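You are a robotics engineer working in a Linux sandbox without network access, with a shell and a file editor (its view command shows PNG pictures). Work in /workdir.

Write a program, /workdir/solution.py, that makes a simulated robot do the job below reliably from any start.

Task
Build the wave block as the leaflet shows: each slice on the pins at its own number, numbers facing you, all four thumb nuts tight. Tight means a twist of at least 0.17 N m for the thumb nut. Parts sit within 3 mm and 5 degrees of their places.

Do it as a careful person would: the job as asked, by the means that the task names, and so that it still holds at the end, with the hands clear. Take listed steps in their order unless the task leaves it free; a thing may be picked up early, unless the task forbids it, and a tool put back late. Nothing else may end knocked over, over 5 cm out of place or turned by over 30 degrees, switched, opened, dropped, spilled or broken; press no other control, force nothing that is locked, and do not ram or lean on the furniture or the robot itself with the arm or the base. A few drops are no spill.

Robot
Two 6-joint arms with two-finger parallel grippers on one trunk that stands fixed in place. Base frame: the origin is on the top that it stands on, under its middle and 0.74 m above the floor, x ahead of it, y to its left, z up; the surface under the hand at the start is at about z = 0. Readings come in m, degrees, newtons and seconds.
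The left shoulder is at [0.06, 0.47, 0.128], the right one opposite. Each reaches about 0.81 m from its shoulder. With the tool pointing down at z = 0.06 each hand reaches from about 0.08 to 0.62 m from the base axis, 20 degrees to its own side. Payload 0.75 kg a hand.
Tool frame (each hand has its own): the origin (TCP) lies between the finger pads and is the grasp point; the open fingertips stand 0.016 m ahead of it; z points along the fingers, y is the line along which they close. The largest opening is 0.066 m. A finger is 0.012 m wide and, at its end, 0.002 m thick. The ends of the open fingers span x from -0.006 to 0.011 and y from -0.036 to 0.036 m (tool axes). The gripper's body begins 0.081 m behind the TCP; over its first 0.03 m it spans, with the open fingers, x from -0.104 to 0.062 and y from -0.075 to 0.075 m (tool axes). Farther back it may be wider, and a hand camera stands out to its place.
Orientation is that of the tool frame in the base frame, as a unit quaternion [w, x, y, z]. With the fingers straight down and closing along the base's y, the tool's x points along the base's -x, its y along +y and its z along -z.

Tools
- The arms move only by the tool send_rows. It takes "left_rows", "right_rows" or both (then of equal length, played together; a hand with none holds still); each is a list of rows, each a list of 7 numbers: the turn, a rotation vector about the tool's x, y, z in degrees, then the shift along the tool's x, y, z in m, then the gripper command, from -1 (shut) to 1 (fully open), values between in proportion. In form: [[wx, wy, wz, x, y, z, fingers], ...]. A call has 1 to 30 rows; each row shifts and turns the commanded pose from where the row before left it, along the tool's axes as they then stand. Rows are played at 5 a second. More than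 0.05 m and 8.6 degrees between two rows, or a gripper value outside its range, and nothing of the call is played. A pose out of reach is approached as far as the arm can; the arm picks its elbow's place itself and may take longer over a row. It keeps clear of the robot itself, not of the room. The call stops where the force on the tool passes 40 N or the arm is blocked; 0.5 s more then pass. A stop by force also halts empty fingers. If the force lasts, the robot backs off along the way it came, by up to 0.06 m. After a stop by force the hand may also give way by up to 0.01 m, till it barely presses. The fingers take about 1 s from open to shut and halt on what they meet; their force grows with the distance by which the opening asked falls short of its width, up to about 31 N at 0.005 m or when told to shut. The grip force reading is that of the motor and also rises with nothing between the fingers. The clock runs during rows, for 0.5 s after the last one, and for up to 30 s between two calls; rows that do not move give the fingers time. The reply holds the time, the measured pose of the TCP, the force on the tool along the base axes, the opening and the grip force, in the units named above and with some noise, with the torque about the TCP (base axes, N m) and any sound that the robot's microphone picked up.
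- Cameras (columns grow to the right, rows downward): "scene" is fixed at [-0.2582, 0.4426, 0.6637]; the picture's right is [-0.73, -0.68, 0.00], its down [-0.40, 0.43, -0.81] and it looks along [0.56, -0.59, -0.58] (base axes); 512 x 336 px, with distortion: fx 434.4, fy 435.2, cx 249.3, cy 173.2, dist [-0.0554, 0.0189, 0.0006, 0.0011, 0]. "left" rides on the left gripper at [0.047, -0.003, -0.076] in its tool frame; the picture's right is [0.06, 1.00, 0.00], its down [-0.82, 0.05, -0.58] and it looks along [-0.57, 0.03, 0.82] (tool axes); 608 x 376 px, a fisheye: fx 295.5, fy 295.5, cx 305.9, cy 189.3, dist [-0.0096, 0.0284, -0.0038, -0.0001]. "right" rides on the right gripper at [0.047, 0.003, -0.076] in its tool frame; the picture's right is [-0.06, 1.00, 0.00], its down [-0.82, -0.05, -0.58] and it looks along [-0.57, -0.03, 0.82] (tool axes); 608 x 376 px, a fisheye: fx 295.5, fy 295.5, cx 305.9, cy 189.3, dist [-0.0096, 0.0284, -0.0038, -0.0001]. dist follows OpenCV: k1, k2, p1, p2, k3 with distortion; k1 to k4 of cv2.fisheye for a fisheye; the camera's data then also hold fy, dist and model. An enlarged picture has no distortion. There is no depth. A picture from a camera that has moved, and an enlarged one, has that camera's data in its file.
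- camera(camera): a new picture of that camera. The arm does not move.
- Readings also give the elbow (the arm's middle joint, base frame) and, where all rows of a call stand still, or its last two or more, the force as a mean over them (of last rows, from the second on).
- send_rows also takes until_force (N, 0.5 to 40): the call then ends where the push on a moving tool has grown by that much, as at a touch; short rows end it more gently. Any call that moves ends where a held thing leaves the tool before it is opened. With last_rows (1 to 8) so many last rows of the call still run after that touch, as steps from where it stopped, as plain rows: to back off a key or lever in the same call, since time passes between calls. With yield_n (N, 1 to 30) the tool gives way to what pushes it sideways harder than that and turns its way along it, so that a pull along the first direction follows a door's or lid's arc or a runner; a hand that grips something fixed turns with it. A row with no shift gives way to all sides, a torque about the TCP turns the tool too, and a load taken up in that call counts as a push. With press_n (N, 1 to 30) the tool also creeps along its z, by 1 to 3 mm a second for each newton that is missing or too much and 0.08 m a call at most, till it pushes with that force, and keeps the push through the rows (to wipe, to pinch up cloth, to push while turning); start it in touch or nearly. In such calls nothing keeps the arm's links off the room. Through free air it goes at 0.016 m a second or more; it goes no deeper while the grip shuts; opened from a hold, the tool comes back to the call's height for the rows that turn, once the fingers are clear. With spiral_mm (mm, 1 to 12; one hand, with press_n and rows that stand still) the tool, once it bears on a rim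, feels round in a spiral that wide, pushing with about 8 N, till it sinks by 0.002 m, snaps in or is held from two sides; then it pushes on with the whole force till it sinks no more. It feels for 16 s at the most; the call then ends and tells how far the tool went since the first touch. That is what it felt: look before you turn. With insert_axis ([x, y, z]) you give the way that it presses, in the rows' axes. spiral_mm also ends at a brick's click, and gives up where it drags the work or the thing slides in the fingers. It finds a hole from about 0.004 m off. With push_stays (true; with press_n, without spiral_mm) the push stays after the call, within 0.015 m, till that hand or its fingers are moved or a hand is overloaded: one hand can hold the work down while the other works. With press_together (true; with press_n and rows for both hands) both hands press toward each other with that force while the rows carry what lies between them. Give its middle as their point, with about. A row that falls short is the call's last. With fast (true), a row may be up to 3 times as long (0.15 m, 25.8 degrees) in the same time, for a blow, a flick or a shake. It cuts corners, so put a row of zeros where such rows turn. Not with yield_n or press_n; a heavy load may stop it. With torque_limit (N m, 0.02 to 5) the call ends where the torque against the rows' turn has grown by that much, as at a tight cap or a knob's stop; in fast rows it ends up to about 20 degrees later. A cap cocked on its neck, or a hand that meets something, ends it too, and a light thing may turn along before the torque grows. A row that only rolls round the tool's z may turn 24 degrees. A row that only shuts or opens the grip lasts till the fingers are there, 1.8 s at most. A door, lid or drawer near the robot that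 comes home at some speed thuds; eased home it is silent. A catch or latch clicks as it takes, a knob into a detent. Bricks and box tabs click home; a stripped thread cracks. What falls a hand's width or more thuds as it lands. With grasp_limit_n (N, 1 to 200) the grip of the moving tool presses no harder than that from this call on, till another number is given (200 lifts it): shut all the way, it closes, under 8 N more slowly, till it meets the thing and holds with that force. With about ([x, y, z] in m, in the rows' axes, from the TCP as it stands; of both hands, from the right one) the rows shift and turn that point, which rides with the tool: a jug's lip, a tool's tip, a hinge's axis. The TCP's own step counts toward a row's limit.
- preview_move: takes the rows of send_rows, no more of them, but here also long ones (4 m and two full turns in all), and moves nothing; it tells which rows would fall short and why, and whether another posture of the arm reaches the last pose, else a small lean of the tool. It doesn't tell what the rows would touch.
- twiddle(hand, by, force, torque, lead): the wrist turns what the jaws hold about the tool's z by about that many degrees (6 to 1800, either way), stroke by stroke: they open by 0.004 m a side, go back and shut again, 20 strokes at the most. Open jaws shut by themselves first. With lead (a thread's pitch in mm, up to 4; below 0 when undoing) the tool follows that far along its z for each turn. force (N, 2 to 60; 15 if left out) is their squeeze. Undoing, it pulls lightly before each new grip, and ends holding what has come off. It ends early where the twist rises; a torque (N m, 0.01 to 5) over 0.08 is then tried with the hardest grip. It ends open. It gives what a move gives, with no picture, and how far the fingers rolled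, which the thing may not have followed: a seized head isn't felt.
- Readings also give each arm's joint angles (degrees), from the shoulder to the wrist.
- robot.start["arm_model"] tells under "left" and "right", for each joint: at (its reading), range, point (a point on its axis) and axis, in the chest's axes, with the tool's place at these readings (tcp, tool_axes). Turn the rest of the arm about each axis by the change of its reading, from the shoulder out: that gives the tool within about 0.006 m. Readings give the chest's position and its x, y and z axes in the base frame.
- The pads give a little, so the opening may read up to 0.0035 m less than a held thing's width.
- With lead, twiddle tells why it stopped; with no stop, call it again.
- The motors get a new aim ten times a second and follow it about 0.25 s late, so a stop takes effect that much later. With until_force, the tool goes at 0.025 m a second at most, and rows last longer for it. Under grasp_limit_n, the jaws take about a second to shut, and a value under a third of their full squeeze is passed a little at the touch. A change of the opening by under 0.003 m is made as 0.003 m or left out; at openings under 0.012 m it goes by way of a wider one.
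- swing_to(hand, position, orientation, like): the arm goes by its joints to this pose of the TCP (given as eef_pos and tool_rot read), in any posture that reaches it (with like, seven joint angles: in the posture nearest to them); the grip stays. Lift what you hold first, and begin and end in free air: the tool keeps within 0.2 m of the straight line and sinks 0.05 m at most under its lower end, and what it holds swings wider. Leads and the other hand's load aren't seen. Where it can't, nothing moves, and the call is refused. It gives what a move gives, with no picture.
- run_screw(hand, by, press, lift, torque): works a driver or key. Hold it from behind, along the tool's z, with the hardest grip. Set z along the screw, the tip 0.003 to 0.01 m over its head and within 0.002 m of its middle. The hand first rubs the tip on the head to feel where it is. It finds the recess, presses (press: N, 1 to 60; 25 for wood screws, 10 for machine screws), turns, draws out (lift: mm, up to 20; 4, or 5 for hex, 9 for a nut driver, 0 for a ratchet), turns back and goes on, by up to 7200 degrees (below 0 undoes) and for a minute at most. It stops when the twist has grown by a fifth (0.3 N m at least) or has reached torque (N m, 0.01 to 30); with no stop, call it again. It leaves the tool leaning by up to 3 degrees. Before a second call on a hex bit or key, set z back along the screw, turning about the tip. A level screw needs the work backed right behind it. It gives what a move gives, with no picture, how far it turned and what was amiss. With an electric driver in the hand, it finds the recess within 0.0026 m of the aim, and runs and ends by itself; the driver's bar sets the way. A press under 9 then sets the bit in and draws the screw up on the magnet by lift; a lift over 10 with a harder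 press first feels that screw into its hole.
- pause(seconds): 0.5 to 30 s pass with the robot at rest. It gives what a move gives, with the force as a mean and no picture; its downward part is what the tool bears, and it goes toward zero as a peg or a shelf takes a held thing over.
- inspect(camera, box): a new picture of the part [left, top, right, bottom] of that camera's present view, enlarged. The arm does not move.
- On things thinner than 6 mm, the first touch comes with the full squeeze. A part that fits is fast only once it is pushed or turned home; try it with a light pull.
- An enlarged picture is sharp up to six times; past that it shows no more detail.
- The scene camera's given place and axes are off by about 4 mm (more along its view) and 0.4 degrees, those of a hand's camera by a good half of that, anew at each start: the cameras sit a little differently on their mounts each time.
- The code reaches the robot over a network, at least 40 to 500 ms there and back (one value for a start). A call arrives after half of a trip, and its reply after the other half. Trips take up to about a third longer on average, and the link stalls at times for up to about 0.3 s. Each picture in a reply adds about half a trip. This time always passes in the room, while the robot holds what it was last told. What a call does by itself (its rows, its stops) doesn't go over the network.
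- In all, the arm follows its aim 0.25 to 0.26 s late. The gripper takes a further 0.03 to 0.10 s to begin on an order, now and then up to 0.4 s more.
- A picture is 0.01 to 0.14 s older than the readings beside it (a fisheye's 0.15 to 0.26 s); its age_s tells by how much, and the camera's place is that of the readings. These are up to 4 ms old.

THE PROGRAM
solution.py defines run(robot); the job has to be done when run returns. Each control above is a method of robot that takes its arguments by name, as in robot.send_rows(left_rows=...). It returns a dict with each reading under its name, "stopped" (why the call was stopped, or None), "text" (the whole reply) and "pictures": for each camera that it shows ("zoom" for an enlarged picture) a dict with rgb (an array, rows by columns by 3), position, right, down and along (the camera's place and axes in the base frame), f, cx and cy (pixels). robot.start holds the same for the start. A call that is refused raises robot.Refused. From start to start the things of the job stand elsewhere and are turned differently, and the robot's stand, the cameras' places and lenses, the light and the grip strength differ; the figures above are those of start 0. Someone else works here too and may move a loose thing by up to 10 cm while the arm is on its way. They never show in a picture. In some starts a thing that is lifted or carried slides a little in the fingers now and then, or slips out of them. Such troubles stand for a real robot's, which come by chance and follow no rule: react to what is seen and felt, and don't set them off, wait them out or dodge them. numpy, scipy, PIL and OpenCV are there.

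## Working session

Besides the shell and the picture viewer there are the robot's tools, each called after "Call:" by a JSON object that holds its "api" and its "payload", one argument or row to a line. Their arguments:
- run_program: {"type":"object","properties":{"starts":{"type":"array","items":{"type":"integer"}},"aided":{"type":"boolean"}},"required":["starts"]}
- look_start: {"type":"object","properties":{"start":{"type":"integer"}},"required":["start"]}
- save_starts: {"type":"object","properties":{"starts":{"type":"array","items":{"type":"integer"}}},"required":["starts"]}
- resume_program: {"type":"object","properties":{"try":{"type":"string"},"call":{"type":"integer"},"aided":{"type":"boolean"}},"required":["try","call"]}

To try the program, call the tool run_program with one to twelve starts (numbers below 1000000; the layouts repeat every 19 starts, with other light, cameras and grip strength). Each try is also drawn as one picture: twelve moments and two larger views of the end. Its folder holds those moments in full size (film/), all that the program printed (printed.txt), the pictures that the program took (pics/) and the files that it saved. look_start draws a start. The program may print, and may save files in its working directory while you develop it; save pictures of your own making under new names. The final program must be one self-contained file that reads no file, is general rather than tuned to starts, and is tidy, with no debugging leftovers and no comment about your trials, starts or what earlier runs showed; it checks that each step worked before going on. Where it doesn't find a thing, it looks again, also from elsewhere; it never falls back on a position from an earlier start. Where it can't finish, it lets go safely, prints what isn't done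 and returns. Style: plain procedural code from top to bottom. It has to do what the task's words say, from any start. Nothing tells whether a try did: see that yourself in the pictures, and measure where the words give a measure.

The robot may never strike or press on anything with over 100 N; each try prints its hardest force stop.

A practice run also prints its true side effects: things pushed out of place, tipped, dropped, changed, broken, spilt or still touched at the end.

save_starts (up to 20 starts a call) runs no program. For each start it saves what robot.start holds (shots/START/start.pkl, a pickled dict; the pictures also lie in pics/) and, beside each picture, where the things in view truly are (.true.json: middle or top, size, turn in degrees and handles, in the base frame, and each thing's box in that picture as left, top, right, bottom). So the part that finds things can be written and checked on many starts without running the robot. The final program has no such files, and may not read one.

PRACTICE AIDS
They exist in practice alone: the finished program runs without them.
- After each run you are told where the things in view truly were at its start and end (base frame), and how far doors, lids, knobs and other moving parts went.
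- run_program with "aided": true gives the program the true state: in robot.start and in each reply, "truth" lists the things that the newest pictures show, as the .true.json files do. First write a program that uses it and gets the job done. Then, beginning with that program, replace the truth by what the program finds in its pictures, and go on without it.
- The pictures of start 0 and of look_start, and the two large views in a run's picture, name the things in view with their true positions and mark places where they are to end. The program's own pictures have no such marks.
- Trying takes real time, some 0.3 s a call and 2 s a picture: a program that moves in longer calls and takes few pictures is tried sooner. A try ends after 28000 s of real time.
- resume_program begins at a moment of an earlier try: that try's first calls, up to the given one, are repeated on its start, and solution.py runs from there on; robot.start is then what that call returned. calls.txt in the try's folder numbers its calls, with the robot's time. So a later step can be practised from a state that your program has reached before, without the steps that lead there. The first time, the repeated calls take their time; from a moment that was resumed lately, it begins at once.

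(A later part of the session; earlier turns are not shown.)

```bash
cd /workdir; cat src/05_constants.py src/85_recover.py src/89_job.py
```

```text
# The kit (m).
WAVE = np.array([64.3, 72.8, 77.0, 75.8, 70.5, 63.2, 56.9, 54.8, 58.1, 66.0, 76.1, 85.3, 90.6]) / 1000
SLICE_HALF_THICKNESS, SLICE_HALF_FOOT, SLICE_HALF_BODY = 0.009, 0.039, 0.022
FOOT_HEIGHT = 0.0147
SLICE_HOLE_RADIUS, STUD_HOLE_RADIUS = 0.0034, 0.0036
SPACER_HALF_WIDTH, SPACER_HALF_LENGTH = 0.0109, 0.0409
BAR_HALF_WIDTH, BAR_HALF_LENGTH = 0.007, 0.163
NUT_HEIGHT, NUT_RADIUS, NUT_FACE_RADIUS, NUT_HOLE_RADIUS = 0.016, 0.012, 0.011, 0.0033
NUT_COLLAR, NUT_COLLAR_RADIUS = 0.006, 0.0075
PLATE_HEIGHT, PLATE_HALF_LENGTH, PLATE_FRONT, PLATE_BACK = 0.0138, 0.1836, -0.0619, 0.0487
STRIP_HALF_LENGTH, STRIP_FRONT, STRIP_BACK = 0.120, -0.059, -0.043
PIN_PITCH, ROW_HALF_SPACING, STUD_X = 0.019, 0.0305, 0.150
PIN_HEIGHT, STUD_HEIGHT = 0.0119, 0.038
PIN_PROFILE = [(0.00295, 0.0), (0.00295, 0.0102), (0.00175, PIN_HEIGHT)]
STUD_PROFILE = [(0.003, 0.0), (0.003, 0.037), (0.002, STUD_HEIGHT)]
LEAFLET_HALF_WIDTH, LEAFLET_TOP, LEAFLET_DEPTH = 0.211, (0.125, 0.272), 0.16
KIT = {"slice": 12, "spacer": 2, "bar": 2, "nut": 4}

# How high over its seat each kind of part meets its pins or studs (m).
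ENTRY = {"slice": PIN_HEIGHT, "spacer": STUD_HEIGHT, "bar": STUD_HEIGHT - FOOT_HEIGHT,
         "nut": STUD_HEIGHT - 2 * FOOT_HEIGHT}

# The ways in which a part may lie: the direction of its own that points up, the way that it is tipped into from there,
# and the point at which the pads take it for that, with its width there (m).
UPRIGHT = ((0, 0, 1), 0, None, None)
LIES = {"slice": [UPRIGHT, ((1, 0, 0), 0, (0.002, 0, 0.036), 2 * SLICE_HALF_BODY)],
        "spacer": [UPRIGHT, ((0, 1, 0), 0, (0, 0.022, 0.0105), 2 * SPACER_HALF_WIDTH),
                   ((1, 0, 0), 1, (0.001, 0.022, FOOT_HEIGHT / 2), FOOT_HEIGHT)],
        "bar": [UPRIGHT],
        "nut": [UPRIGHT, ((1, 0, 0), 0, (0, 0, 0.0105), 2 * NUT_RADIUS),
                ((0, 0, -1), 1, (0, 0, 0.0055), 2 * NUT_RADIUS), ((0.8, 0, 0.6), 0, (0, 0, 0.0105), 2 * NUT_RADIUS)]}

# The printed figures as strokes (mm), and how warm the white, grey and blue slices look beside the table.
FIGURES = {
    "0": [[(0, 5.5), (2.3, 4), (3.1, 0), (2.3, -4), (0, -5.5), (-2.3, -4), (-3.1, 0), (-2.3, 4), (0, 5.5)]],
    "1": [[(-3, 3.3), (0.3, 5.4), (0.3, -5.4)], [(-3.1, -5.4), (3.4, -5.4)]],
    "2": [[(-3, 3), (-2, 5), (0, 5.5), (2.2, 4.8), (3, 3), (2, 0.6), (-1.5, -2.4), (-3.2, -5.4), (3.5, -5.4)]],
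    "3": [[(-3, 3.4), (-1.8, 5.1), (0, 5.5), (2.3, 4.7), (2.8, 2.8), (1.6, 0.7), (-0.7, 0.1), (1.6, -0.3),
           (3.2, -2.6), (2.3, -4.8), (0, -5.5), (-2.2, -4.8), (-3.3, -3)]],
    "4": [[(2, -5.6), (2, 5.4), (1, 5.4), (-3.8, -2.6), (4, -2.6)]],
    "5": [[(3, 5.4), (-2.5, 5.4), (-2.9, 0), (0, 1.2), (2.4, 0.3), (3.3, -2), (2.3, -4.7), (0, -5.5),
           (-2.2, -4.8), (-3.2, -3.2)]],
    "6": [[(2.8, 4), (1.5, 5.3), (0, 5.5), (-2.2, 4), (-3.1, 0), (-2.3, -4.2), (0, -5.5), (2.3, -4.6), (3.2, -2),
           (2.3, 0.4), (0.2, 1.2), (-2.8, -0.5)]],
    "7": [[(-3.4, 5.4), (3.2, 5.4), (0.2, 0), (-1, -5.6)]],
    "8": [[(0, 0.3), (-2.3, 1.3), (-2.8, 3.2), (-1.8, 5.1), (1.8, 5.1), (2.8, 3.2), (2.3, 1.3), (0, 0.3), (-2.6, -0.8),
           (-3.2, -2.8), (-2, -5.1), (2, -5.1), (3.2, -2.8), (2.6, -0.8), (0, 0.3)]],
    "9": [[(-2.8, -4), (-1.5, -5.3), (0, -5.5), (2.2, -4), (3.1, 0), (2.3, 4.2), (0, 5.5), (-2.3, 4.6), (-3.2, 2),
           (-2.3, -0.4), (-0.2, -1.2), (2.8, 0.5)]],
}
SLICE_WARMTH = {1: 0.33, 2: 0.09, 0: -0.28}

# The hand (m, tool frame; a finger's y counts outward from its pad).
HANDS = ("left", "right")
FULL_GAP = 0.066
FINGER_EDGES = np.array([[8.35, 0.47, 18.46], [-1.6, 0.09, 17.5], [16.2, 18.0, -21.2], [-20.5, 5.3, -34.2]]) / 1000
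FINGER_SECTIONS = np.array([[-2.5, 9, 0, 2.5, 18], [-10, 13, 1.8, 11, -2], [-17, 18, 3.7, 18.5, -21],
                            [-27, 31, 6.5, 26, -46], [-27, 31, 7.5, 26, -56], [-22, 24, 8, 26, -68]]) / 1000
HAND_BOXES = np.array([[-22, 24, -75, 75, -94, -68], [20, 62, -16, 16, -98, -72],
                       [-104, -25, -26, 26, -138, -90], [-32, 32, -32, 32, -230, -90]]) / 1000
PAD = np.array([0.003, 0.0, 0.012])
CAMERA_PLACE = np.array([0.047, 0.0, -0.076])

# The arm (m and degrees), with the joints of both arms counted the same way round.
UPPER_ARM, FOREARM, WRIST_TO_TCP, STRAIGHT_ELBOW = np.array([0.05955, 0.0, 0.3]), 0.3, 0.2, 12.0
JOINT_LOW = np.array([-120.0, -95.0, 16.0, -95.0, 14.0, -170.0])
JOINT_HIGH = np.array([120.0, 66.0, 166.0, 95.0, 122.0, 170.0])
JOINT_FRICTION = np.array([0.16, 0.4, 0.4, 0.16, 0.17, 0.16])
FRICTION_PER_LEVER, SAG_PER_LEVER = np.array([0, 1.9, 0, 0, 0, 0]), np.array([0, 3.9, 1.0, 0, 0, 0])
TRUNK_PROFILE = [(0.062, 0.0), (0.062, 0.8)]
BASE_PROFILES = [(0.095, 0.0), (0.117, 0.045), (0.117, 0.092)], [(0.074, 0.0), (0.074, 0.18)]
ROW_SHIFT, ROW_TURN, ROWS_PER_CALL = 0.048, 8.4, 30
DOWN = np.diag([-1.0, 1.0, -1.0])

# Still rows before a picture: it is older than its readings, and a stretched arm takes a while to come to rest.
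CALM_ROWS = 3

# Beyond this distance from its shoulder (m) an arm is rather unsteady for putting a part onto pins.
STEADY_REACH = 0.53

# An upward or downward force reading of this size (N) is more than the joints' friction.
BEYOND_FRICTION = 10.5

# The top on which the work lies (m).
WORK_AREA, MAP_CELL, CLUTTER_CELL = (0.02, 0.74, -0.62, 0.46), 0.002, 0.004
HOME, TRAVEL_ROOM, TRAVEL_HEIGHT = np.array([0.26, 0.0, 0.27]), 0.016, 0.105

# How far a hand may draw back along its fingers before it rises (m).
BACKS = (0.0, 0.03, 0.06)

# Points of the table that each hand looks at first (m), with the camera's yaw and lean (degrees).
SURVEY = {
    "right": [(0.27, -0.17, 0, 10), (0.23, -0.1, 20, 0), (0.3, -0.04, 90, 0), (0.28, -0.16, 90, 15),
              (0.3, -0.28, 100, 10), (0.17, -0.25, 75, 10), (0.4, -0.15, 0, 5), (0.52, -0.13, 10, -20),
              (0.55, -0.42, 0, -15), (0.44, -0.45, 0, 5), (0.33, -0.44, 0, 10), (0.25, -0.47, 0, 22),
              (0.35, -0.53, -90, 5), (0.35, -0.41, -90, 10), (0.33, -0.27, -80, 25)],
    "left": [(0.28, -0.09, -35, -12), (0.22, 0.02, -5, 5), (0.28, -0.13, -90, -20), (0.29, 0.0, -90, 0),
             (0.15, 0.08, -60, 10), (0.33, 0.1, -100, 10), (0.38, 0.22, -90, 10), (0.3, 0.16, 0, 12),
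             (0.42, 0.12, 0, 5), (0.54, 0.15, 0, -18), (0.38, 0.34, -20, 10), (0.36, 0.1, 60, 25)],
}

# How far each finger stands off a part before it is taken and after it is seated (m), and what a regrasp costs.
PICK_SLACK, TIGHT_SLACK, SEAT_SLACK, REGRASP_COST = 0.007, 0.004, 0.003, 3.0

# To roll a bar over, the fingertips sink this far from just above it, and are then drawn this far across it (m).
ROLL_PRESS, ROLL_STROKE = 0.007, 0.03

# The share of a thing's edges that a picture has to show for it to count as seen, and under which it is gone.
SEEN, GONE = 0.42, 0.25

# Turning a nut: the TCP's height over the bar and the fingers' opening (m), and the strokes to choose from (degrees).
NUT_TOOL_HEIGHT, NUT_GAP, STROKES = 0.023, 0.031, (135, 90, 45)

# For the last, hard twist the nut's axis lies this far along the tool's x, in the middle of the pads (m).
NUT_ON_PADS = 0.0025

# A nut that comes to a stop before it has been turned this far (degrees) hasn't run down its thread.
LEAST_TURN = 1080

# Twists as they are read, with the wrist's friction (N m): a nut that has come down, is tight, and needs no more.
SNUG, TIGHT, FIRM = 0.14, 0.21, 0.30


# ---------------------------------------------------------------- looking again

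def viewpoints_for(job, point):
    """Up to four hands and clear poses that show a point on the table, from sides that differ."""
    target, bodies, skin, options = np.append(point[:2], 0.01), bodies_of(resting(job)), hand_skin(job, FULL_GAP), []
    for hand, arm in job["arms"].items():
        x, y, _ = target - arm["shoulder"]
        for yaw in math.degrees(math.atan2(y, x)) + np.arange(-90, 91, 30):
            for lean in (30, 15, 0, -15, -30, -45):
                tool = viewpoint(target, yaw, lean, 0.28)
                joints, eye = joints_for(arm, tool, 4.0), camera_at(arm, tool)["pose"][:3, 3]
                if (joints is not None and joints[2] > 30 and clearances(job, [tool], skin, bodies)[0][0] > TRAVEL_ROOM
                        and not hidden(target[None], eye, bodies_of(job["fixtures"][1:]) + job["room"])[0]):
                    cost = 0.3 * np.linalg.norm((eye - target)[:2]) + 0.15 * math.hypot(x, y)
                    options.append((hand, tool, np.append(eye, 0.04 * tool[:2, 0]), cost))
    chosen = []
    for _ in range(min(4, len(options))):
        gains = [min([0.13] + [np.linalg.norm(eye - other[2]) for other in chosen]) - cost for *_, eye, cost in options]
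        chosen.append(options[np.argmax(gains)])
    return sorted((option[:2] for option in chosen), key=lambda option: option[0])


def look_around(job, point):
    """Views of a place on the table from several sides."""
    views = []
    for hand, tool in viewpoints_for(job, point):
        make_way_for(job, hand)
        job["arms"][hand]["grip"] = 1.0
        if not travel(job, hand, tool):
            views.append(look(job, hand))
    return views


def find_over_place(job, views, part):
    """Seek a part where it was bound for, seated or aslant on the pins or studs; returns whether it is there."""
    goal = None if part["bound for"] is None else job["plate"] @ part["bound for"]
    if goal is None or np.linalg.norm((goal - part["pose"])[:2, 3]) > 0.04:
        return False
    others, skin = [other for other in job["parts"] if other is not part], part["shape"]["skin"]
    blockers, entry, chance = bodies_of(others + job["fixtures"]), ENTRY[part["kind"]], np.random.default_rng(0)
    sigma = spread((4, 2, 400 * entry), (math.degrees(0.006 / skin[:, 1].max()), 8, 3))
    middle = raised(levelled(part["pose"]), goal[2, 3] + 0.6 * entry)
    guesses, fits = [goal] + [middle @ pose_of(chance.normal(0, sigma)) for _ in range(120)], [(goal, 0.0)]
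    for _ in range(3):
        for guess in guesses:
            pose, support, _ = fit_in_views(job, views, part, guess, blockers, spread(4, 4))
            if not any(overlap(dict(part, pose=pose), other, 0.004) for other in others):
                fits.append((pose, support))
        fits = sorted(fits, key=lambda fit: -fit[1])[:6]
        guesses = [pose @ pose_of(chance.normal(0, sigma / 2)) for pose, _ in fits for _ in range(6)]
    pose, support = fits[0]
    note('  below', name_of(part), support, step_of(inverse(goal) @ pose)/spread(1,1))
    if support < 0.65:
        return False
    part.update(pose=pose, rest=pose, doubtful=False, misread=False)
    if np.linalg.norm(carry(pose, skin) - carry(goal, skin), axis=1).max() < 0.005:
        part.update(pose=goal, place=part["bound for"])
    return True


def check_holes(job, views, bar):
    """A bar is nearly square, and only its holes tell whether it has rolled onto its side."""
    blockers, sigma = bodies_of(resting(job), bar), spread((0.5, 3, 0.5), 0.1)
    fits = [fit_pose([view], job["shapes"]["holes"], pose, sigma, blockers, (4, 2.5, 1.5))
            for view, pose in fit_in_views(job, views, bar, bar["pose"], blockers, spread(2, 1))[2]]
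    supports = [fit["support"] for fit in fits if fit["count"] >= 12]
    note('  holes', bar['pose'][:3,3], [(round(fit['support'], 2), fit['count']) for fit in fits])
    if len(supports) >= 2:
        bar["on side"] = max(supports) < 0.55


def search_again(job, point, views):
    """Check the parts that were around a point against new views, and find the ones that are missing."""
    for part in loose_parts(job):
        if np.linalg.norm(part["pose"][:2, 3] - point[:2]) < 0.15 and not find_over_place(job, views, part):
            others = [other for other in job["parts"] if other is not part and not other["doubtful"]]
            blockers, sigma = bodies_of(others + job["fixtures"]), level_spread(part["pose"], 3, 3)
            pose, support, fits = fit_in_views(job, views, part, at_rest(part), blockers, sigma)
            note('  again', name_of(part), support, len(fits), (pose[:3,3]-part['pose'][:3,3])*1000)
            if support > 0.6 and not part["misread"]:
                part["pose"], part["doubtful"] = pose, False
            elif part["doubtful"] or len(fits) > 1 and support < GONE:
                forget(job, part)
    for reach, far in ((0.16, False), (0.3, True)):
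        if any(lacking(job["parts"], kind) for kind in KIT):
            area = (point[0] - reach, point[0] + reach, point[1] - reach, point[1] + reach)
            found = search(job, masked(job, views, bodies_of(job["parts"])), area, job["parts"], True)
            note('search_again', point[:2], far, len(views), [(name_of(p), p['lie'], p['pose'][:2,3].round(3).tolist(), round(p['support'],2)) for p in found])
            job["parts"] += [dict(part, doubtful=far, misread=far) for part in found]
    for bar in loose_parts(job, "bar"):
        if np.linalg.norm(bar["pose"][:2, 3] - point[:2]) < 0.05:
            check_holes(job, views, bar)
    clear_clutter(job, views)
    checkpoint(job, 'again')


def find_missing(job, kinds, near):
    """Look closely at unexplained things, and then all over the table, till no part of these kinds is missing."""
    _, _, sizes, middles = cv2.connectedComponentsWithStats(np.uint8(job["standing"] > 0))
    patches = [middle[::-1] * CLUTTER_CELL + (WORK_AREA[0], WORK_AREA[2])
               for size, middle in zip(sizes[1:, cv2.CC_STAT_AREA], middles[1:]) if size < 600]
    places = [np.array([x, y]) for x in (0.1, 0.28, 0.46) for y in (-0.46, -0.28, -0.1, 0.08, 0.26)]
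    patches, places = (sorted(points, key=lambda point: np.linalg.norm(point - near)) for points in (patches, places))
    note('missing', {k: lacking(job['parts'], k) for k in kinds}, np.array(patches))
    for point in patches[:4] + places:
        if not any(lacking(job["parts"], kind) for kind in kinds):
            return
        search_again(job, point, look_around(job, point))
        clear_doubts(job)


def clear_doubts(job):
    """Look again at each loose part that may not be where or what it is thought to be."""
    for _ in range(8):
        points = [part["pose"][:2, 3] for part in loose_parts(job) if part["doubtful"]]
        if points:
            search_again(job, points[0], look_around(job, points[0]))


# ---------------------------------------------------------------- the job

def new_job(robot):
    arms = {hand: new_arm(robot.start, hand) for hand in HANDS}
    # The very tips may come nearer to what a part lies on than the rest of the hand may come to anything.
    fingers = np.minimum(skin_of(finger_solids(0.0)[2:], 0.007), [1, 1, FINGER_SECTIONS[0, 4] - 0.0025])
    job = {"robot": robot, "arms": arms, "shapes": kit_shapes(), "room": room_bodies(arms),
           "finger skin": fingers, "palm skin": skin_of([box(*limits) for limits in HAND_BOXES], 0.018),
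           "plate": None, "parts": [], "fixtures": [], "views": [], "clutter": np.zeros((2, 2), np.float32)}
    take_readings(job, robot.start)
    for hand, arm in arms.items():
        picture = robot.start["pictures"][hand]
        arm["aim"], arm["camera"] = aim_for(arm, arm["joints"]), inverse(arm["read"]) @ picture_pose(picture)
        arm["lens"] = make_view(picture, arm["camera"])["lens"]
        mount_camera(arm, picture)
    return job


def look_over(job, hand, distance):
    """Take pictures of the table all round this hand, and sight the plate in each that shows it."""
    make_way_for(job, hand)
    for x, y, yaw, lean in SURVEY[hand]:
        if not travel(job, hand, viewpoint((x, y, 0), yaw, lean, distance)):
            job["views"].append(look(job, hand))
            sight_plate(job, job["views"][-1])


def survey(job):
    """Look over the table with both hands, learn the arms' errors from the plate and find the parts.

    Returns whether both hands have seen the plate.
    """
    for distance in (0.31, 0.36):
        for hand in ("right", "left"):
            if len(job["arms"][hand]["sightings"]) < 3:
                look_over(job, hand, distance)
    if not all(arm["sightings"] for arm in job["arms"].values()):
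        return False
    for view in job["views"]:
        place_view(job["arms"][view["hand"]], view)
    for hand in HANDS:
        learn_table_tone(job, hand)
    leaflet = find_leaflet(job, job["views"])
    job["fixtures"] = [new_part(job, "plate", job["plate"])] + ([leaflet] if leaflet else [])
    job["parts"] = search(job, job["views"], WORK_AREA, [], False)
    map_clutter(job, job["views"])
    note('found', {k: KIT[k]-lacking(job['parts'],k) for k in KIT}, [len(a['sightings']) for a in job['arms'].values()])
    checkpoint(job, 'survey')
    return True


def spot_for_dragging(job, arm):
    """The roomiest spot to which the held bar can be dragged away from the pins without running into anything."""
    start, skin, bodies = levelled(arm["held"]["pose"]), load_skin(job, arm), bodies_of(resting(job))
    outward = job["plate"][:3, 1] * np.sign(carry(inverse(job["plate"]), start[:3, 3])[1])
    shifts, spots = np.arange(0, 0.16, 0.005), []
    for along in (0.0, -0.04, 0.04):
        way = [frame(shift * outward) @ start @ frame((0, along, 0)) for shift in shifts]
        tools = [spot @ inverse(arm["hold"]) for spot in way]
        room = clearances(job, tools, skin, bodies)[0]
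        blocked = np.cumsum(np.diff(np.int8(room > 0), prepend=0) < 0)
        strains = np.array([strain_of(arm, tool) for tool in tools])
        spots += zip(0.02 * blocked - room + 0.02 * (shifts + abs(along)) + 0.001 * strains, way)
    note('lay down', [round(float(cost) * 1000) for cost, _ in spots])
    return min(spots, key=lambda spot: spot[0])[1]


def lay_down_bar(job, keeper, other):
    """A bar that the other hand has lost drags its loose end: draw that clear of its stud and of the work, and lower it.

    Returns whether it lies on the table; a bar that is already on a stud is left there.
    """
    arm, bar = job["arms"][keeper], job["arms"][keeper]["held"]
    if apart(held_pose(arm), job["plate"] @ bar["bound for"])[0] < ENTRY["bar"]:
        return False
    let_go(job, [other], PICK_SLACK)
    rise(job, other, 0.06)
    pull = frame(0.03 * unit((arm["pose"] - held_pose(arm))[:3, 3] * [1, 1, 0]))
    glide(job, {keeper: pull @ arm["pose"]}, still=1)
    return is_holding(arm) and put_down(job, [keeper], spot_for_dragging(job, arm))


def give_back(job, hands, origin):
    """After a move has failed, set the part back where it was taken; returns whether the hands could do that."""
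    arms = [job["arms"][hand] for hand in hands]
    if not all(arm["held"] for arm in arms):
        return False
    note('FAILED', name_of(arms[0]['held']), [(arm['gap'], arm['pose'][:3,3].round(3).tolist()) for arm in arms])
    checkpoint(job, 'failed')
    for _ in range(3):
        set_gap(job, hands, 0.0)
        if not all(is_holding(arm) for arm in arms):
            break
        if put_down(job, hands, origin):
            return True
    for keeper, other in zip(arms, arms[::-1]):
        if is_holding(keeper) and not is_holding(other) and lay_down_bar(job, keeper["hand"], other["hand"]):
            return True
    note('LOST', job['robot'].camera(camera='scene') and 0)
    let_go(job, hands, PICK_SLACK)
    return False


def carry_out(job, plan):
    """Make a planned move, and if it fails, find out where that has left the part."""
    part, hands, way = plan["part"], list(plan["grasps"]), plan["way"]
    if way == "roll":
        roll_over(job, part, plan["grasps"], plan["goal"])
        return
    if not pick(job, part, plan["grasps"], plan["slack"]):
        note('NOT PICKED', name_of(part), part['doubtful'])
        blame(job, {hand: part["pose"] @ approach_of(grasp)["pose"] for hand, grasp in plan["grasps"].items()})
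        return
    origin, place, part["bound for"] = at_rest(part), inverse(job["plate"]) @ plan["goal"], None
    if way != "seat":
        done = (slide if way == "slide" else put_down)(job, hands, plan["goal"])
    elif part["kind"] == "nut":
        done = screw_on(job, hands[0], place)
    else:
        done, part["bound for"] = seat(job, hands, place), place
    if done and way == "tip":
        part["lie"] = next_lie(part)
        part["doubtful"] = part["misread"] = part["kind"] == "slice"
    elif not done:
        blame(job, {hand: plan["goal"] @ grasp["pose"] for hand, grasp in plan["grasps"].items()})
        if not give_back(job, hands, origin):
            part["pose"] = raised(part["pose"], min(0.0, origin[2, 3] + 0.03 - part["pose"][2, 3]))
            part["doubtful"] = part["misread"] = True
            clear_doubts(job)
            find_missing(job, [part["kind"]], part["pose"][:2, 3])


def blame(job, tools):
    """Note that the hands have failed at these poses, so that others are preferred from now on."""
    for hand, tool in tools.items():
        job["arms"][hand]["failures"].append(solve_joints(job["arms"][hand], tool))


def install(job, kind, index):
    """Fill a place on the plate with a part of its kind; returns whether that was done."""
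    looked_again = False
    for _ in range(16):
        clear_doubts(job)
        if len(placed_parts(job, kind)) > index:
            checkpoint(job, '%s%d' % (kind, index))
            break
        if not parts_for(job, kind, index):
            find_missing(job, [kind], job["plate"][:2, 3])
        plan = plan_next(job, kind, index)
        if plan is not None:
            carry_out(job, plan)
        elif looked_again or not parts_for(job, kind, index):
            break
        else:
            looked_again = True
            for part in parts_for(job, kind, index):
                part["doubtful"] = part["misread"] = True
    return len(placed_parts(job, kind)) > index


def build(job):
    """Follow the leaflet as far as that goes: the slices by their numbers, the spacers, the bars and the nuts."""
    if not survey(job):
        print("The plate with the pins is not to be seen.")
        return
    find_missing(job, KIT, job["plate"][:2, 3])
    for kind, index in [(kind, index) for kind, count in KIT.items() for index in range(count)]:
        if not install(job, kind, index):
            break
    for again in (False, True, True):
        for nut in placed_parts(job, "nut"):
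            if not (again and nut["tight"]):
                go_over(job, nut)


def clear_hands(job):
    """Set down what is still held, and take both hands away from the work."""
    holding = [hand for hand, arm in job["arms"].items() if arm["held"]]
    if holding:
        give_back(job, holding, job["arms"][holding[0]]["held"]["rest"])
    for hand, arm in job["arms"].items():
        if travel(job, hand, home_of(arm)):
            rise(job, hand, 0.06)


def left_undone(job):
    missing = {kind: count - len(placed_parts(job, kind)) for kind, count in KIT.items()}
    nuts = placed_parts(job, "nut")
    return ([f"{count} of the {kind}s not in place" for kind, count in missing.items() if count]
            + ["a nut not tight" for nut in nuts if not nut["tight"]]
            + ["a nut perhaps not all the way down" for nut in nuts if nut["doubtful"]])


def run(robot):
    job = new_job(robot)
    try:
        build(job)
    except robot.Refused as refusal:
        print("The robot refused a call:", refusal)
    clear_hands(job)
    undone = left_undone(job)
    print("Not done: " + "; ".join(undone) + "." if undone else "The wave block is built and its four nuts are tight.")
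```

```bash
cd /workdir; cat src/70_plan.py
```

```text
# ---------------------------------------------------------------- choosing grasps

def new_grasp(point, yaw, lean, width, cost, seats):
    """The pads meet the part at this point of its frame; seats tells if it can be put in place like that."""
    pose = frame(point, pointing(yaw, lean)) @ frame(-PAD)
    return {"pose": pose, "width": width, "lean": lean, "side": 0, "cost": cost, "seats": seats}


def with_side_leans(grasps):
    """These grasps on a low part, and dearer ones for which the hand comes leaning sideways, as beside the leaflet."""
    return [dict(grasp, side=side, cost=grasp["cost"] + abs(side) / 3) for side in (0, -12, 12) for grasp in grasps]


def approach_of(grasp):
    """A grasp with the pose at which the hand comes to it; the part rolls into line with the pads as they shut."""
    lift = abs(math.sin(math.radians(grasp["side"]))) * (grasp["width"] / 2 + TIGHT_SLACK)
    return dict(grasp, pose=grasp["pose"] @ frame(PAD - [0, 0, lift], turn("x", grasp["side"])) @ frame(-PAD))


def low_grip(lean):
    """The height at which the pads take a low part, so that the fingertips just stay off what it lies on."""
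    return 0.002 + 0.006 * (math.cos(math.radians(lean)) + abs(math.sin(math.radians(lean))))


def tipping_grasps(part):
    """Grasps on a fallen part; those that lean far enough the right way can tip it into its next lie."""
    up, _, point, width = LIES[part["kind"]][part["lie"]]
    next_up = LIES[part["kind"]][next_lie(part)][0]
    hinge, angle = unit(np.cross(up, next_up)), math.degrees(math.acos(np.dot(up, next_up)))
    sides = [(yaw, point, width) for yaw in range(0, 360, 30 if up[2] == -1 else 180)]
    if part["kind"] == "nut" and not up[2]:
        sides += [(yaw, (0.002, 0, NUT_HEIGHT / 2), NUT_HEIGHT) for yaw in (90, 270)]
    axes, grasps = np.array([np.cross(hinge, up), hinge, up]).T, []
    for yaw, point, width in sides:
        for lean in (0, -12, 12, -25, 25, -37, 37, -45, 45, -53, 53):
            tips = yaw % 180 == 0 and abs(angle - (-lean if yaw else lean)) < 60
            grasp = new_grasp((0, 0, 0), yaw, lean, width, abs(lean) / 100, tips)
            grasps.append(dict(grasp, pose=frame(point, axes) @ grasp["pose"]))
    return grasps


def grasps_of(part):
    grasps, leans = [], (0, -12, 12, -25, 25, -40, 40, -52, 52)
    if part["lie"]:
        grasps = tipping_grasps(part)
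    elif part["kind"] == "slice":
        low = WAVE[part["number"] - 1:part["number"] + 1].min() if part["number"] else WAVE.min()
        for lean in leans:
            for height in (0.032, 0.044):
                cost, seats = abs(lean + 12) / 25 + (height - 0.032) * 30, -25 <= lean <= 0
                grasps += [new_grasp((0, 0, height), yaw, lean, 2 * SLICE_HALF_BODY, cost, seats and yaw == 180)
                           for yaw in (0, 180)]
            grasps += [new_grasp((0, 0, low - 0.016), yaw, lean, 2 * SLICE_HALF_THICKNESS, 1 + abs(lean) / 25, False)
                       for yaw in (90, 270)]
    elif part["kind"] == "spacer":
        grasps = [new_grasp((0, side * y, low_grip(lean)), 180 - side * 90, lean, 2 * SPACER_HALF_WIDTH,
                            abs(lean) / 25 + abs(y - 0.01) * 30, True)
                  for side in (-1, 1) for lean in (*leans, -32, 32) for y in (0, -0.03, 0.024, 0.033)]
    elif part["kind"] == "bar":
        grasps = [new_grasp((0, y, low_grip(lean)), yaw, lean, 2 * BAR_HALF_WIDTH, abs(lean) / 25 + abs(y) * 60, False)
                  for yaw in (90, 270) for lean in leans for y in (0, -0.02, 0.02)]
    else:
        for yaw in range(0, 360, 15):
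            grasps.append(new_grasp(pointing(yaw) @ PAD * [1, 1, 0] + [0, 0, 0.009], yaw, 0, 2 * NUT_RADIUS, 0.0, True))
            grasps += [new_grasp((0, 0, low_grip(lean)), yaw, lean, 2 * NUT_RADIUS, abs(lean) / 25, False)
                       for lean in leans[1:]]
    return with_side_leans(grasps) if part["kind"] in ("spacer", "bar") else grasps


def opening_for(grasp, slack):
    return min(grasp["width"] + 2 * slack, FULL_GAP)


def strain_of(arm, tool):
    """What it costs to work at this pose: near the joints' limits, stretched out, or where it has failed before."""
    joints, above = joints_for(arm, tool, 3.0), joints_for(arm, raised(tool, 0.045))
    if joints is None or above is None or above[2] < 22 or tool[2, 2] > -0.5:
        return np.inf
    spare = np.minimum(joints - JOINT_LOW, JOINT_HIGH - joints).min()
    failures = sum(np.abs(joints - failed).max() < 6 for failed in arm["failures"])
    bent_wrist = abs(joints[5]) / 300 + abs(joints[3]) / 90
    return max(0.0, 1 - spare / 20) + max(0.0, 52 - joints[2]) / 4 + bent_wrist + 3 * failures


def rate_grasps(job, arm, part, pose, grasps, slack, bodies, least=0.0025):
    """The cost of each grasp on the part at this pose, with the fingers open by slack; inf where it won't do."""
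    tools, own = [pose @ grasp["pose"] for grasp in grasps], [(part["shape"]["solids"], pose)]
    costs = np.array([grasp["cost"] + strain_of(arm, tool) for grasp, tool in zip(grasps, tools)])
    for gap in {opening_for(grasp, slack) for grasp in grasps}:
        chosen = [index for index in np.nonzero(costs < np.inf)[0] if opening_for(grasps[index], slack) == gap]
        if chosen:
            poses, skin = [tools[index] for index in chosen], hand_skin(job, gap)
            room, low = clearances(job, poses, skin, bodies)
            fits = (room > least) & (low > 0.0015) & (distances(carried(poses, skin), own).min(1) > 0.6 * slack)
            fits &= distances(carried(poses, job["palm skin"]), job["room"][:1], 0.03).min(1) > TRAVEL_ROOM + 0.008
            costs[chosen] += np.where(fits, 5 * np.clip(1 - room / 0.012, 0, 1) ** 2, np.inf)
    return costs


def rate_picks(job, part, grasps, slack, bodies):
    """For each hand, the cost of each grasp on the part where it lies."""
    approaches = [approach_of(grasp) for grasp in grasps]
    return {hand: rate_grasps(job, job["arms"][hand], part, part["pose"], approaches, slack, bodies) for hand in HANDS}


def free_spots(job, part, lie, bodies):
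    """Poses on the bare table for setting the part down to lie like this, with a cost for each place."""
    grid = level_grid(0.12, 0.5, -0.46, 0.3, 0, 0.02).reshape(-1, 3)
    turns = {"slice": range(0, 360, 30), "spacer": range(0, 180, 15), "bar": [0, -20, 20], "nut": [0]}
    yaws = range(0, 360, 30) if part["lie"] else turns[part["kind"]]
    rest = rest_of(part["shape"], LIES[part["kind"]][lie][0])
    reach = np.max([np.linalg.norm((grid - arm["shoulder"])[:, :2], axis=1) for arm in job["arms"].values()], axis=0)
    outline = carry(rest, part["shape"]["skin"])
    outline = outline[outline[:, 2] < 0.008]
    grid_room = distances(grid + [0, 0, 0.005], bodies + job["room"], 0.06)
    spots = []
    for yaw in yaws:
        poses = [upright(x, y, 0, yaw) for x, y, _ in grid[grid_room > 0.02]]
        room = clearances(job, poses, outline + [0, 0, 0.002], bodies)[0]
        costs = np.maximum(reach - 0.5, 0)[grid_room > 0.02] * 12 + (0.06 - grid_room[grid_room > 0.02]) * 40
        spots += [(cost, pose @ rest) for cost, pose, free in zip(costs, poses, room) if free > 0.012]
    return sorted(spots, key=lambda spot: spot[0])


def poses_between(start, end, pace):
    shift, angle = apart(start, end)
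    count = int(max(shift / pace, angle / 3.0)) + 1
    return [blend(start, end, (index + 1) / count) for index in range(count)]


def over_seat(job, part, goal):
    """The pose from which a part is lowered onto its goal: over its pins or studs, and a little off the slices."""
    aside = {"slice": (0.007, 0, 0), "bar": (0, math.copysign(0.006, carry(inverse(job["plate"]), goal[:3, 3])[1]), 0)}
    return frame(job["plate"][:3, :3] @ aside.get(part["kind"], (0, 0, 0))) @ raised(goal, ENTRY[part["kind"]] + 0.013)


def bar_way(job, part, start, end, bodies):
    """A bar's poses up, across and down to the end, high enough to clear everything; or None."""
    stations = [levelled(start)] + poses_between(levelled(start), levelled(end), 0.02)
    heights, needs = np.arange(0.035, 0.2, 0.015), []
    for index, station in enumerate(stations):
        room = clearances(job, [raised(station, height) for height in heights], part["shape"]["skin"], bodies)[0]
        if room[-1] < TRAVEL_ROOM:
            return None
        gone = min(index, len(stations) - 1 - index) * 0.02
        needs.append(max([min(0.035 + gone, TRAVEL_HEIGHT), *(heights[room < TRAVEL_ROOM] + 0.015)]))
    needs = np.array([start[2, 3]] + needs + [end[2, 3]])
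    needs = np.max([needs[:-2], needs[1:-1], needs[2:]], axis=0)
    needs = np.minimum(np.maximum.accumulate(needs), np.maximum.accumulate(needs[::-1])[::-1])
    corners = [start] + [raised(station, need) for station, need in zip(stations, needs)]
    way = [pose for first, second in zip(corners, corners[1:]) for pose in poses_between(first, second, 0.021)]
    return way + way[-1:] + poses_between(way[-1], end, 0.012)


def left_end_first(pose):
    return pose if pose[1, 1] > 0 else pose @ upright(0, 0, 0, 180)


def rate_pair(job, part, pose, goal, slack, bodies):
    """The cost of taking a bar from this pose to its goal by both ends, and each hand's grasp for it."""
    pose, total, chosen, way = left_end_first(pose), 0.0, {}, None
    for hand, side in zip(HANDS, (1, -1)):
        arm = job["arms"][hand]
        grasps = [new_grasp((0, side * (STUD_X + 0.002), low_grip(lean)), 180 + side * 90, lean, 2 * BAR_HALF_WIDTH,
                            abs(lean + 5) / 25, True) for lean in (12, 0, -12, -25, -40)]
        costs = rate_grasps(job, arm, part, pose, grasps, slack, bodies)
        if costs.min() < np.inf:
            costs += rate_grasps(job, arm, part, goal, grasps, SEAT_SLACK, bodies)
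            way = way or bar_way(job, part, pose, over_seat(job, part, goal), bodies)
        for index in np.nonzero(costs < np.inf)[0]:
            tools = [step @ grasps[index]["pose"] for step in way or ()]
            path = [joints_for(arm, tool, 2.0) for tool in tools]
            if (not way or any(joints is None or joints[2] < 27 for joints in path)
                    or clearances(job, tools, hand_skin(job, 2 * BAR_HALF_WIDTH), bodies)[0].min() < 0.003):
                costs[index] = np.inf
        total, chosen[hand] = total + costs.min(), grasps[costs.argmin()]
        if total == np.inf:
            break
    return total, chosen


def plan_strokes(job, arm, seat, bodies):
    """The longest stroke that the open fingers have room for round a nut's seat: its cost, first pose and angle."""
    bearing = math.degrees(math.atan2(*(seat[:2, 3] - arm["shoulder"][:2])[::-1]))
    tools = [frame(seat[:3, 3] + [0, 0, NUT_TOOL_HEIGHT], pointing(bearing - angle)) for angle in range(-150, 151, 5)]
    room = clearances(job, tools, hand_skin(job, NUT_GAP), bodies)[0]
    sideways = clearances(job, [raised(tool, 0.005) for tool in tools], hand_skin(job, NUT_GAP), bodies)[0]
    for least in (0.003, 0.001):
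        for stroke in STROKES:
            count = stroke // 5 + 3
            starts = [first for first in range(len(tools) - count) if room[first:first + count].min() > least]
            if starts:
                first = max(starts, key=lambda at: sideways[at:at + count].min() - 1e-5 * abs(at + count / 2 - 30))
                return strain_of(arm, tools[first + count // 2]) + 45 / stroke, tools[first], stroke
    return np.inf, None, 0


def rate_seats(job, arm, part, goal, grasps, bodies):
    """The cost of each grasp for putting the part in its place with one hand."""
    costs, seating = np.full(len(grasps), np.inf), [index for index, grasp in enumerate(grasps) if grasp["seats"]]
    if part["kind"] == "nut" and not part["lie"]:
        costs[seating] = plan_strokes(job, arm, goal, bodies)[0]
    elif seating:
        costs[seating] = rate_grasps(job, arm, part, goal, [grasps[index] for index in seating], SEAT_SLACK, bodies)
        costs += 60 * max(0.0, np.linalg.norm((goal[:3, 3] - arm["shoulder"])[:2]) - STEADY_REACH)
    return costs


def plan_roll(job, bar, bodies):
    """The cost and the plan of rolling a bar off its side with the shut fingertips, toward where the table is free."""
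    touches = [new_grasp((0, 0, FOOT_HEIGHT + low_grip(lean) + 0.001), yaw, lean, 0.0, abs(lean) / 25, False)
               for yaw in (90, 270) for lean in (0, -12, 12)]
    picks, plans = rate_picks(job, bar, touches, 0.0, bodies), [(np.inf, {})]
    for goal in (bar["pose"] @ frame((side * ROLL_STROKE, 0, 0)) for side in (-1, 1)):
        room = clearances(job, poses_between(bar["pose"], goal, 0.01), bar["shape"]["skin"], bodies)[0].min()
        if room > 0 and bar["pose"][2, 3] < 0.005:
            cost, chosen = cheapest_grasp(job, bar, goal, touches, bodies, picks)
            plans.append((cost + 50 * (0.02 - room), {"grasps": chosen, "goal": goal, "way": "roll"}))
    return min(plans, key=lambda plan: plan[0])


def plan_move(job, part, goals, slack, direct=True):
    """How to get the part to one of its goals: the hands' grasps, and the goal or a spot on the way; or None."""
    part["pose"] = left_end_first(at_rest(part)) if part["kind"] == "bar" else at_rest(part)
    arms, grasps, bodies = job["arms"], grasps_of(part), bodies_of(resting(job), part)
    picks = rate_picks(job, part, grasps, slack, bodies)
    seats, plans, way = {}, [(np.inf, {})], "tip" if part["lie"] else "seat"
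    if part["lie"]:
        goals = [spot for _, spot in free_spots(job, part, next_lie(part), bodies)[:48]]
    for hand, arm in arms.items():
        costs = np.array([rate_seats(job, arm, part, goal, grasps, bodies) for goal in goals])
        seats[hand], total = costs.min(0), picks[hand] + costs
        row, index = np.unravel_index(total.argmin(), total.shape)
        plans.append((total[row, index], {"grasps": {hand: grasps[index]}, "goal": goals[row], "way": way}))
    least = min(costs.min() for costs in seats.values())
    if part["kind"] == "bar":
        least = 2.0
        cost, pair = rate_pair(job, part, part["pose"], goals[0], slack, bodies)
        plan = cost, {"grasps": pair, "goal": goals[0], "way": "seat"}
        plans.append(plan_roll(job, part, bodies) if part["on side"] else plan)
    plans = plans if direct else plans[:1]
    if min(costs.min() for costs in picks.values()) + min(least, 50.0) + REGRASP_COST < min(plan[0] for plan in plans):
        plans += plans_by_table(job, part, goals[0], grasps, bodies, picks, seats)
    cost, plan = min(plans, key=lambda plan: plan[0])
    note('plan', name_of(part), part['pose'][:2,3], 'cost', float(cost), *([plan['way'], plan['goal'][:2,3], [(h, g['lean'], g['side'], round(g['width']*1000)) for h,g in plan['grasps'].items()]] if plan else []))
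    return dict(plan, part=part, slack=slack) if cost < np.inf else None


def cheapest_grasp(job, part, spot, grasps, bodies, costs):
    """The best of the grasps that have a finite cost for a hand so far, when used at the spot too."""
    best = np.inf, None
    for hand, own in costs.items():
        chosen = [index for index in np.argsort(own)[:14] if own[index] < np.inf]
        if chosen:
            total = own[chosen] + rate_grasps(job, job["arms"][hand], part, spot, [grasps[index] for index in chosen],
                                              PICK_SLACK, bodies, 0.005)
            if total.min() < best[0]:
                best = total.min(), {hand: grasps[chosen[total.argmin()]]}
    return best


def plans_by_table(job, part, goal, grasps, bodies, picks, seats):
    """Ways that set the part down first: where it can be taken for seating, or at least taken anew."""
    plans, complete = [], 0
    for spot_cost, spot in free_spots(job, part, part["lie"], bodies)[:500]:
        if complete >= 25:
            break
        if apart(spot, part["pose"])[0] < 0.015 and apart(spot, part["pose"])[1] < 20:
            continue
        if part["kind"] == "bar":
            second = rate_pair(job, part, spot, goal, PICK_SLACK, bodies)[0]
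        else:
            second = cheapest_grasp(job, part, spot, grasps, bodies, seats)[0]
        if second == np.inf and len(plans) >= 25:
            continue
        first, chosen = cheapest_grasp(job, part, spot, grasps, bodies, picks)
        if first < np.inf:
            complete += second < np.inf
            plans.append((REGRASP_COST + spot_cost + first + min(second, 50.0),
                          {"grasps": chosen, "goal": spot, "way": "table"}))
    return plans


def plan_slide(job, part, slack):
    """A grasp anywhere on a bar that lies too close to things, and a freer pose to slide it to; or None."""
    bodies, pose = bodies_of(resting(job), part), part["pose"]
    grasps = [new_grasp((0, y, low_grip(lean)), yaw, lean, 2 * BAR_HALF_WIDTH, abs(lean) / 25 + abs(y) * 5, False)
              for yaw in (90, 270) for lean in (0, -12, 12, -25, 25) for y in np.linspace(-0.156, 0.156, 13)]
    grasps = with_side_leans(grasps)
    picks = rate_picks(job, part, grasps, slack, bodies)
    outline = part["shape"]["skin"][part["shape"]["skin"][:, 2] > 0.008]
    plans = [(np.inf, None)]
    for across in (-0.03, -0.015, 0.015, 0.03):
        for along in (0.0, -0.04, 0.04):
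            way = poses_between(pose, pose @ frame((across, along, 0)), 0.005)
            room = clearances(job, [pose] + way, outline, bodies)[0]
            if room.min() > min(room[0], 0.004) - 0.001 and room[-1] > room[0] + 0.004:
                cost, chosen = cheapest_grasp(job, part, way[-1], grasps, bodies, picks)
                plans.append((cost + 300 * (0.02 - room[-1]) + 10 * abs(along),
                              {"part": part, "grasps": chosen, "goal": way[-1], "way": "slide", "slack": slack}))
    cost, plan = min(plans, key=lambda plan: plan[0])
    note('slide', cost, plan and [(plan['goal']-pose)[:2,3], [(h, g['lean'], g['side'], float(g['pose'][1,3])) for h,g in plan['grasps'].items()]])
    return plan if cost < np.inf else None


def seat_of(kind, index):
    """Where a part belongs, in the plate's frame; index counts the places of its kind."""
    if kind == "slice":
        return frame((pin_x(index + 1), 0, PLATE_HEIGHT))
    if kind == "spacer":
        return frame(((-STUD_X, STUD_X)[index], 0, PLATE_HEIGHT))
    if kind == "bar":
        return upright(0, (-ROW_HALF_SPACING, ROW_HALF_SPACING)[index], PLATE_HEIGHT + FOOT_HEIGHT, 90)
    x, y = ((-1, -1), (1, 1), (-1, 1), (1, -1))[index]
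    return frame((x * STUD_X, y * ROW_HALF_SPACING, PLATE_HEIGHT + 2 * FOOT_HEIGHT))


def goals_of(job, kind, index):
    """The poses in the room at which a part sits on its place."""
    yaws = [0, 180] if kind == "spacer" else [0]
    return [job["plate"] @ seat_of(kind, index) @ upright(0, 0, 0, yaw) for yaw in yaws]


def parts_for(job, kind, index):
    """The loose parts that fit a place, the handiest first."""
    parts = loose_parts(job, kind)
    if kind == "slice" or not parts:
        return [part for part in parts if part["number"] == index + 1] or [part for part in parts if part["lie"]]
    seats = [goals_of(job, kind, later)[0][:2, 3] for later in range(index, KIT[kind])][:len(parts)]
    squares = [[np.sum((part["pose"][:2, 3] - seat) ** 2) for part in parts] for seat in seats]
    first = linear_sum_assignment(squares)[1][0]
    return parts[first:] + parts[:first]


def plan_next(job, kind, index):
    """The next move toward filling a place; if the part is hemmed in, a neighbour goes first. None if there is none."""
    parts, goals = parts_for(job, kind, index), goals_of(job, kind, index)
    for slack in (PICK_SLACK, TIGHT_SLACK):
        for part in parts:
            plan = plan_move(job, part, goals, slack)
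            if plan:
                return plan
    for part in parts:
        plan = plan_slide(job, part, TIGHT_SLACK) if kind == "bar" else None
        if plan:
            return plan
        outline = carry(part["pose"], part["shape"]["skin"])
        gaps = [(distances(outline, bodies_of([other]), 0.08).min(), other)
                for other in loose_parts(job) if other is not part]
        for gap, other in sorted(gaps, key=lambda near: near[0]):
            later = goals_of(job, other["kind"], (other["number"] or KIT[other["kind"]]) - 1)
            plan = plan_move(job, other, later, TIGHT_SLACK, direct=False) if gap < 0.06 else None
            if plan:
                return plan
    return None
```

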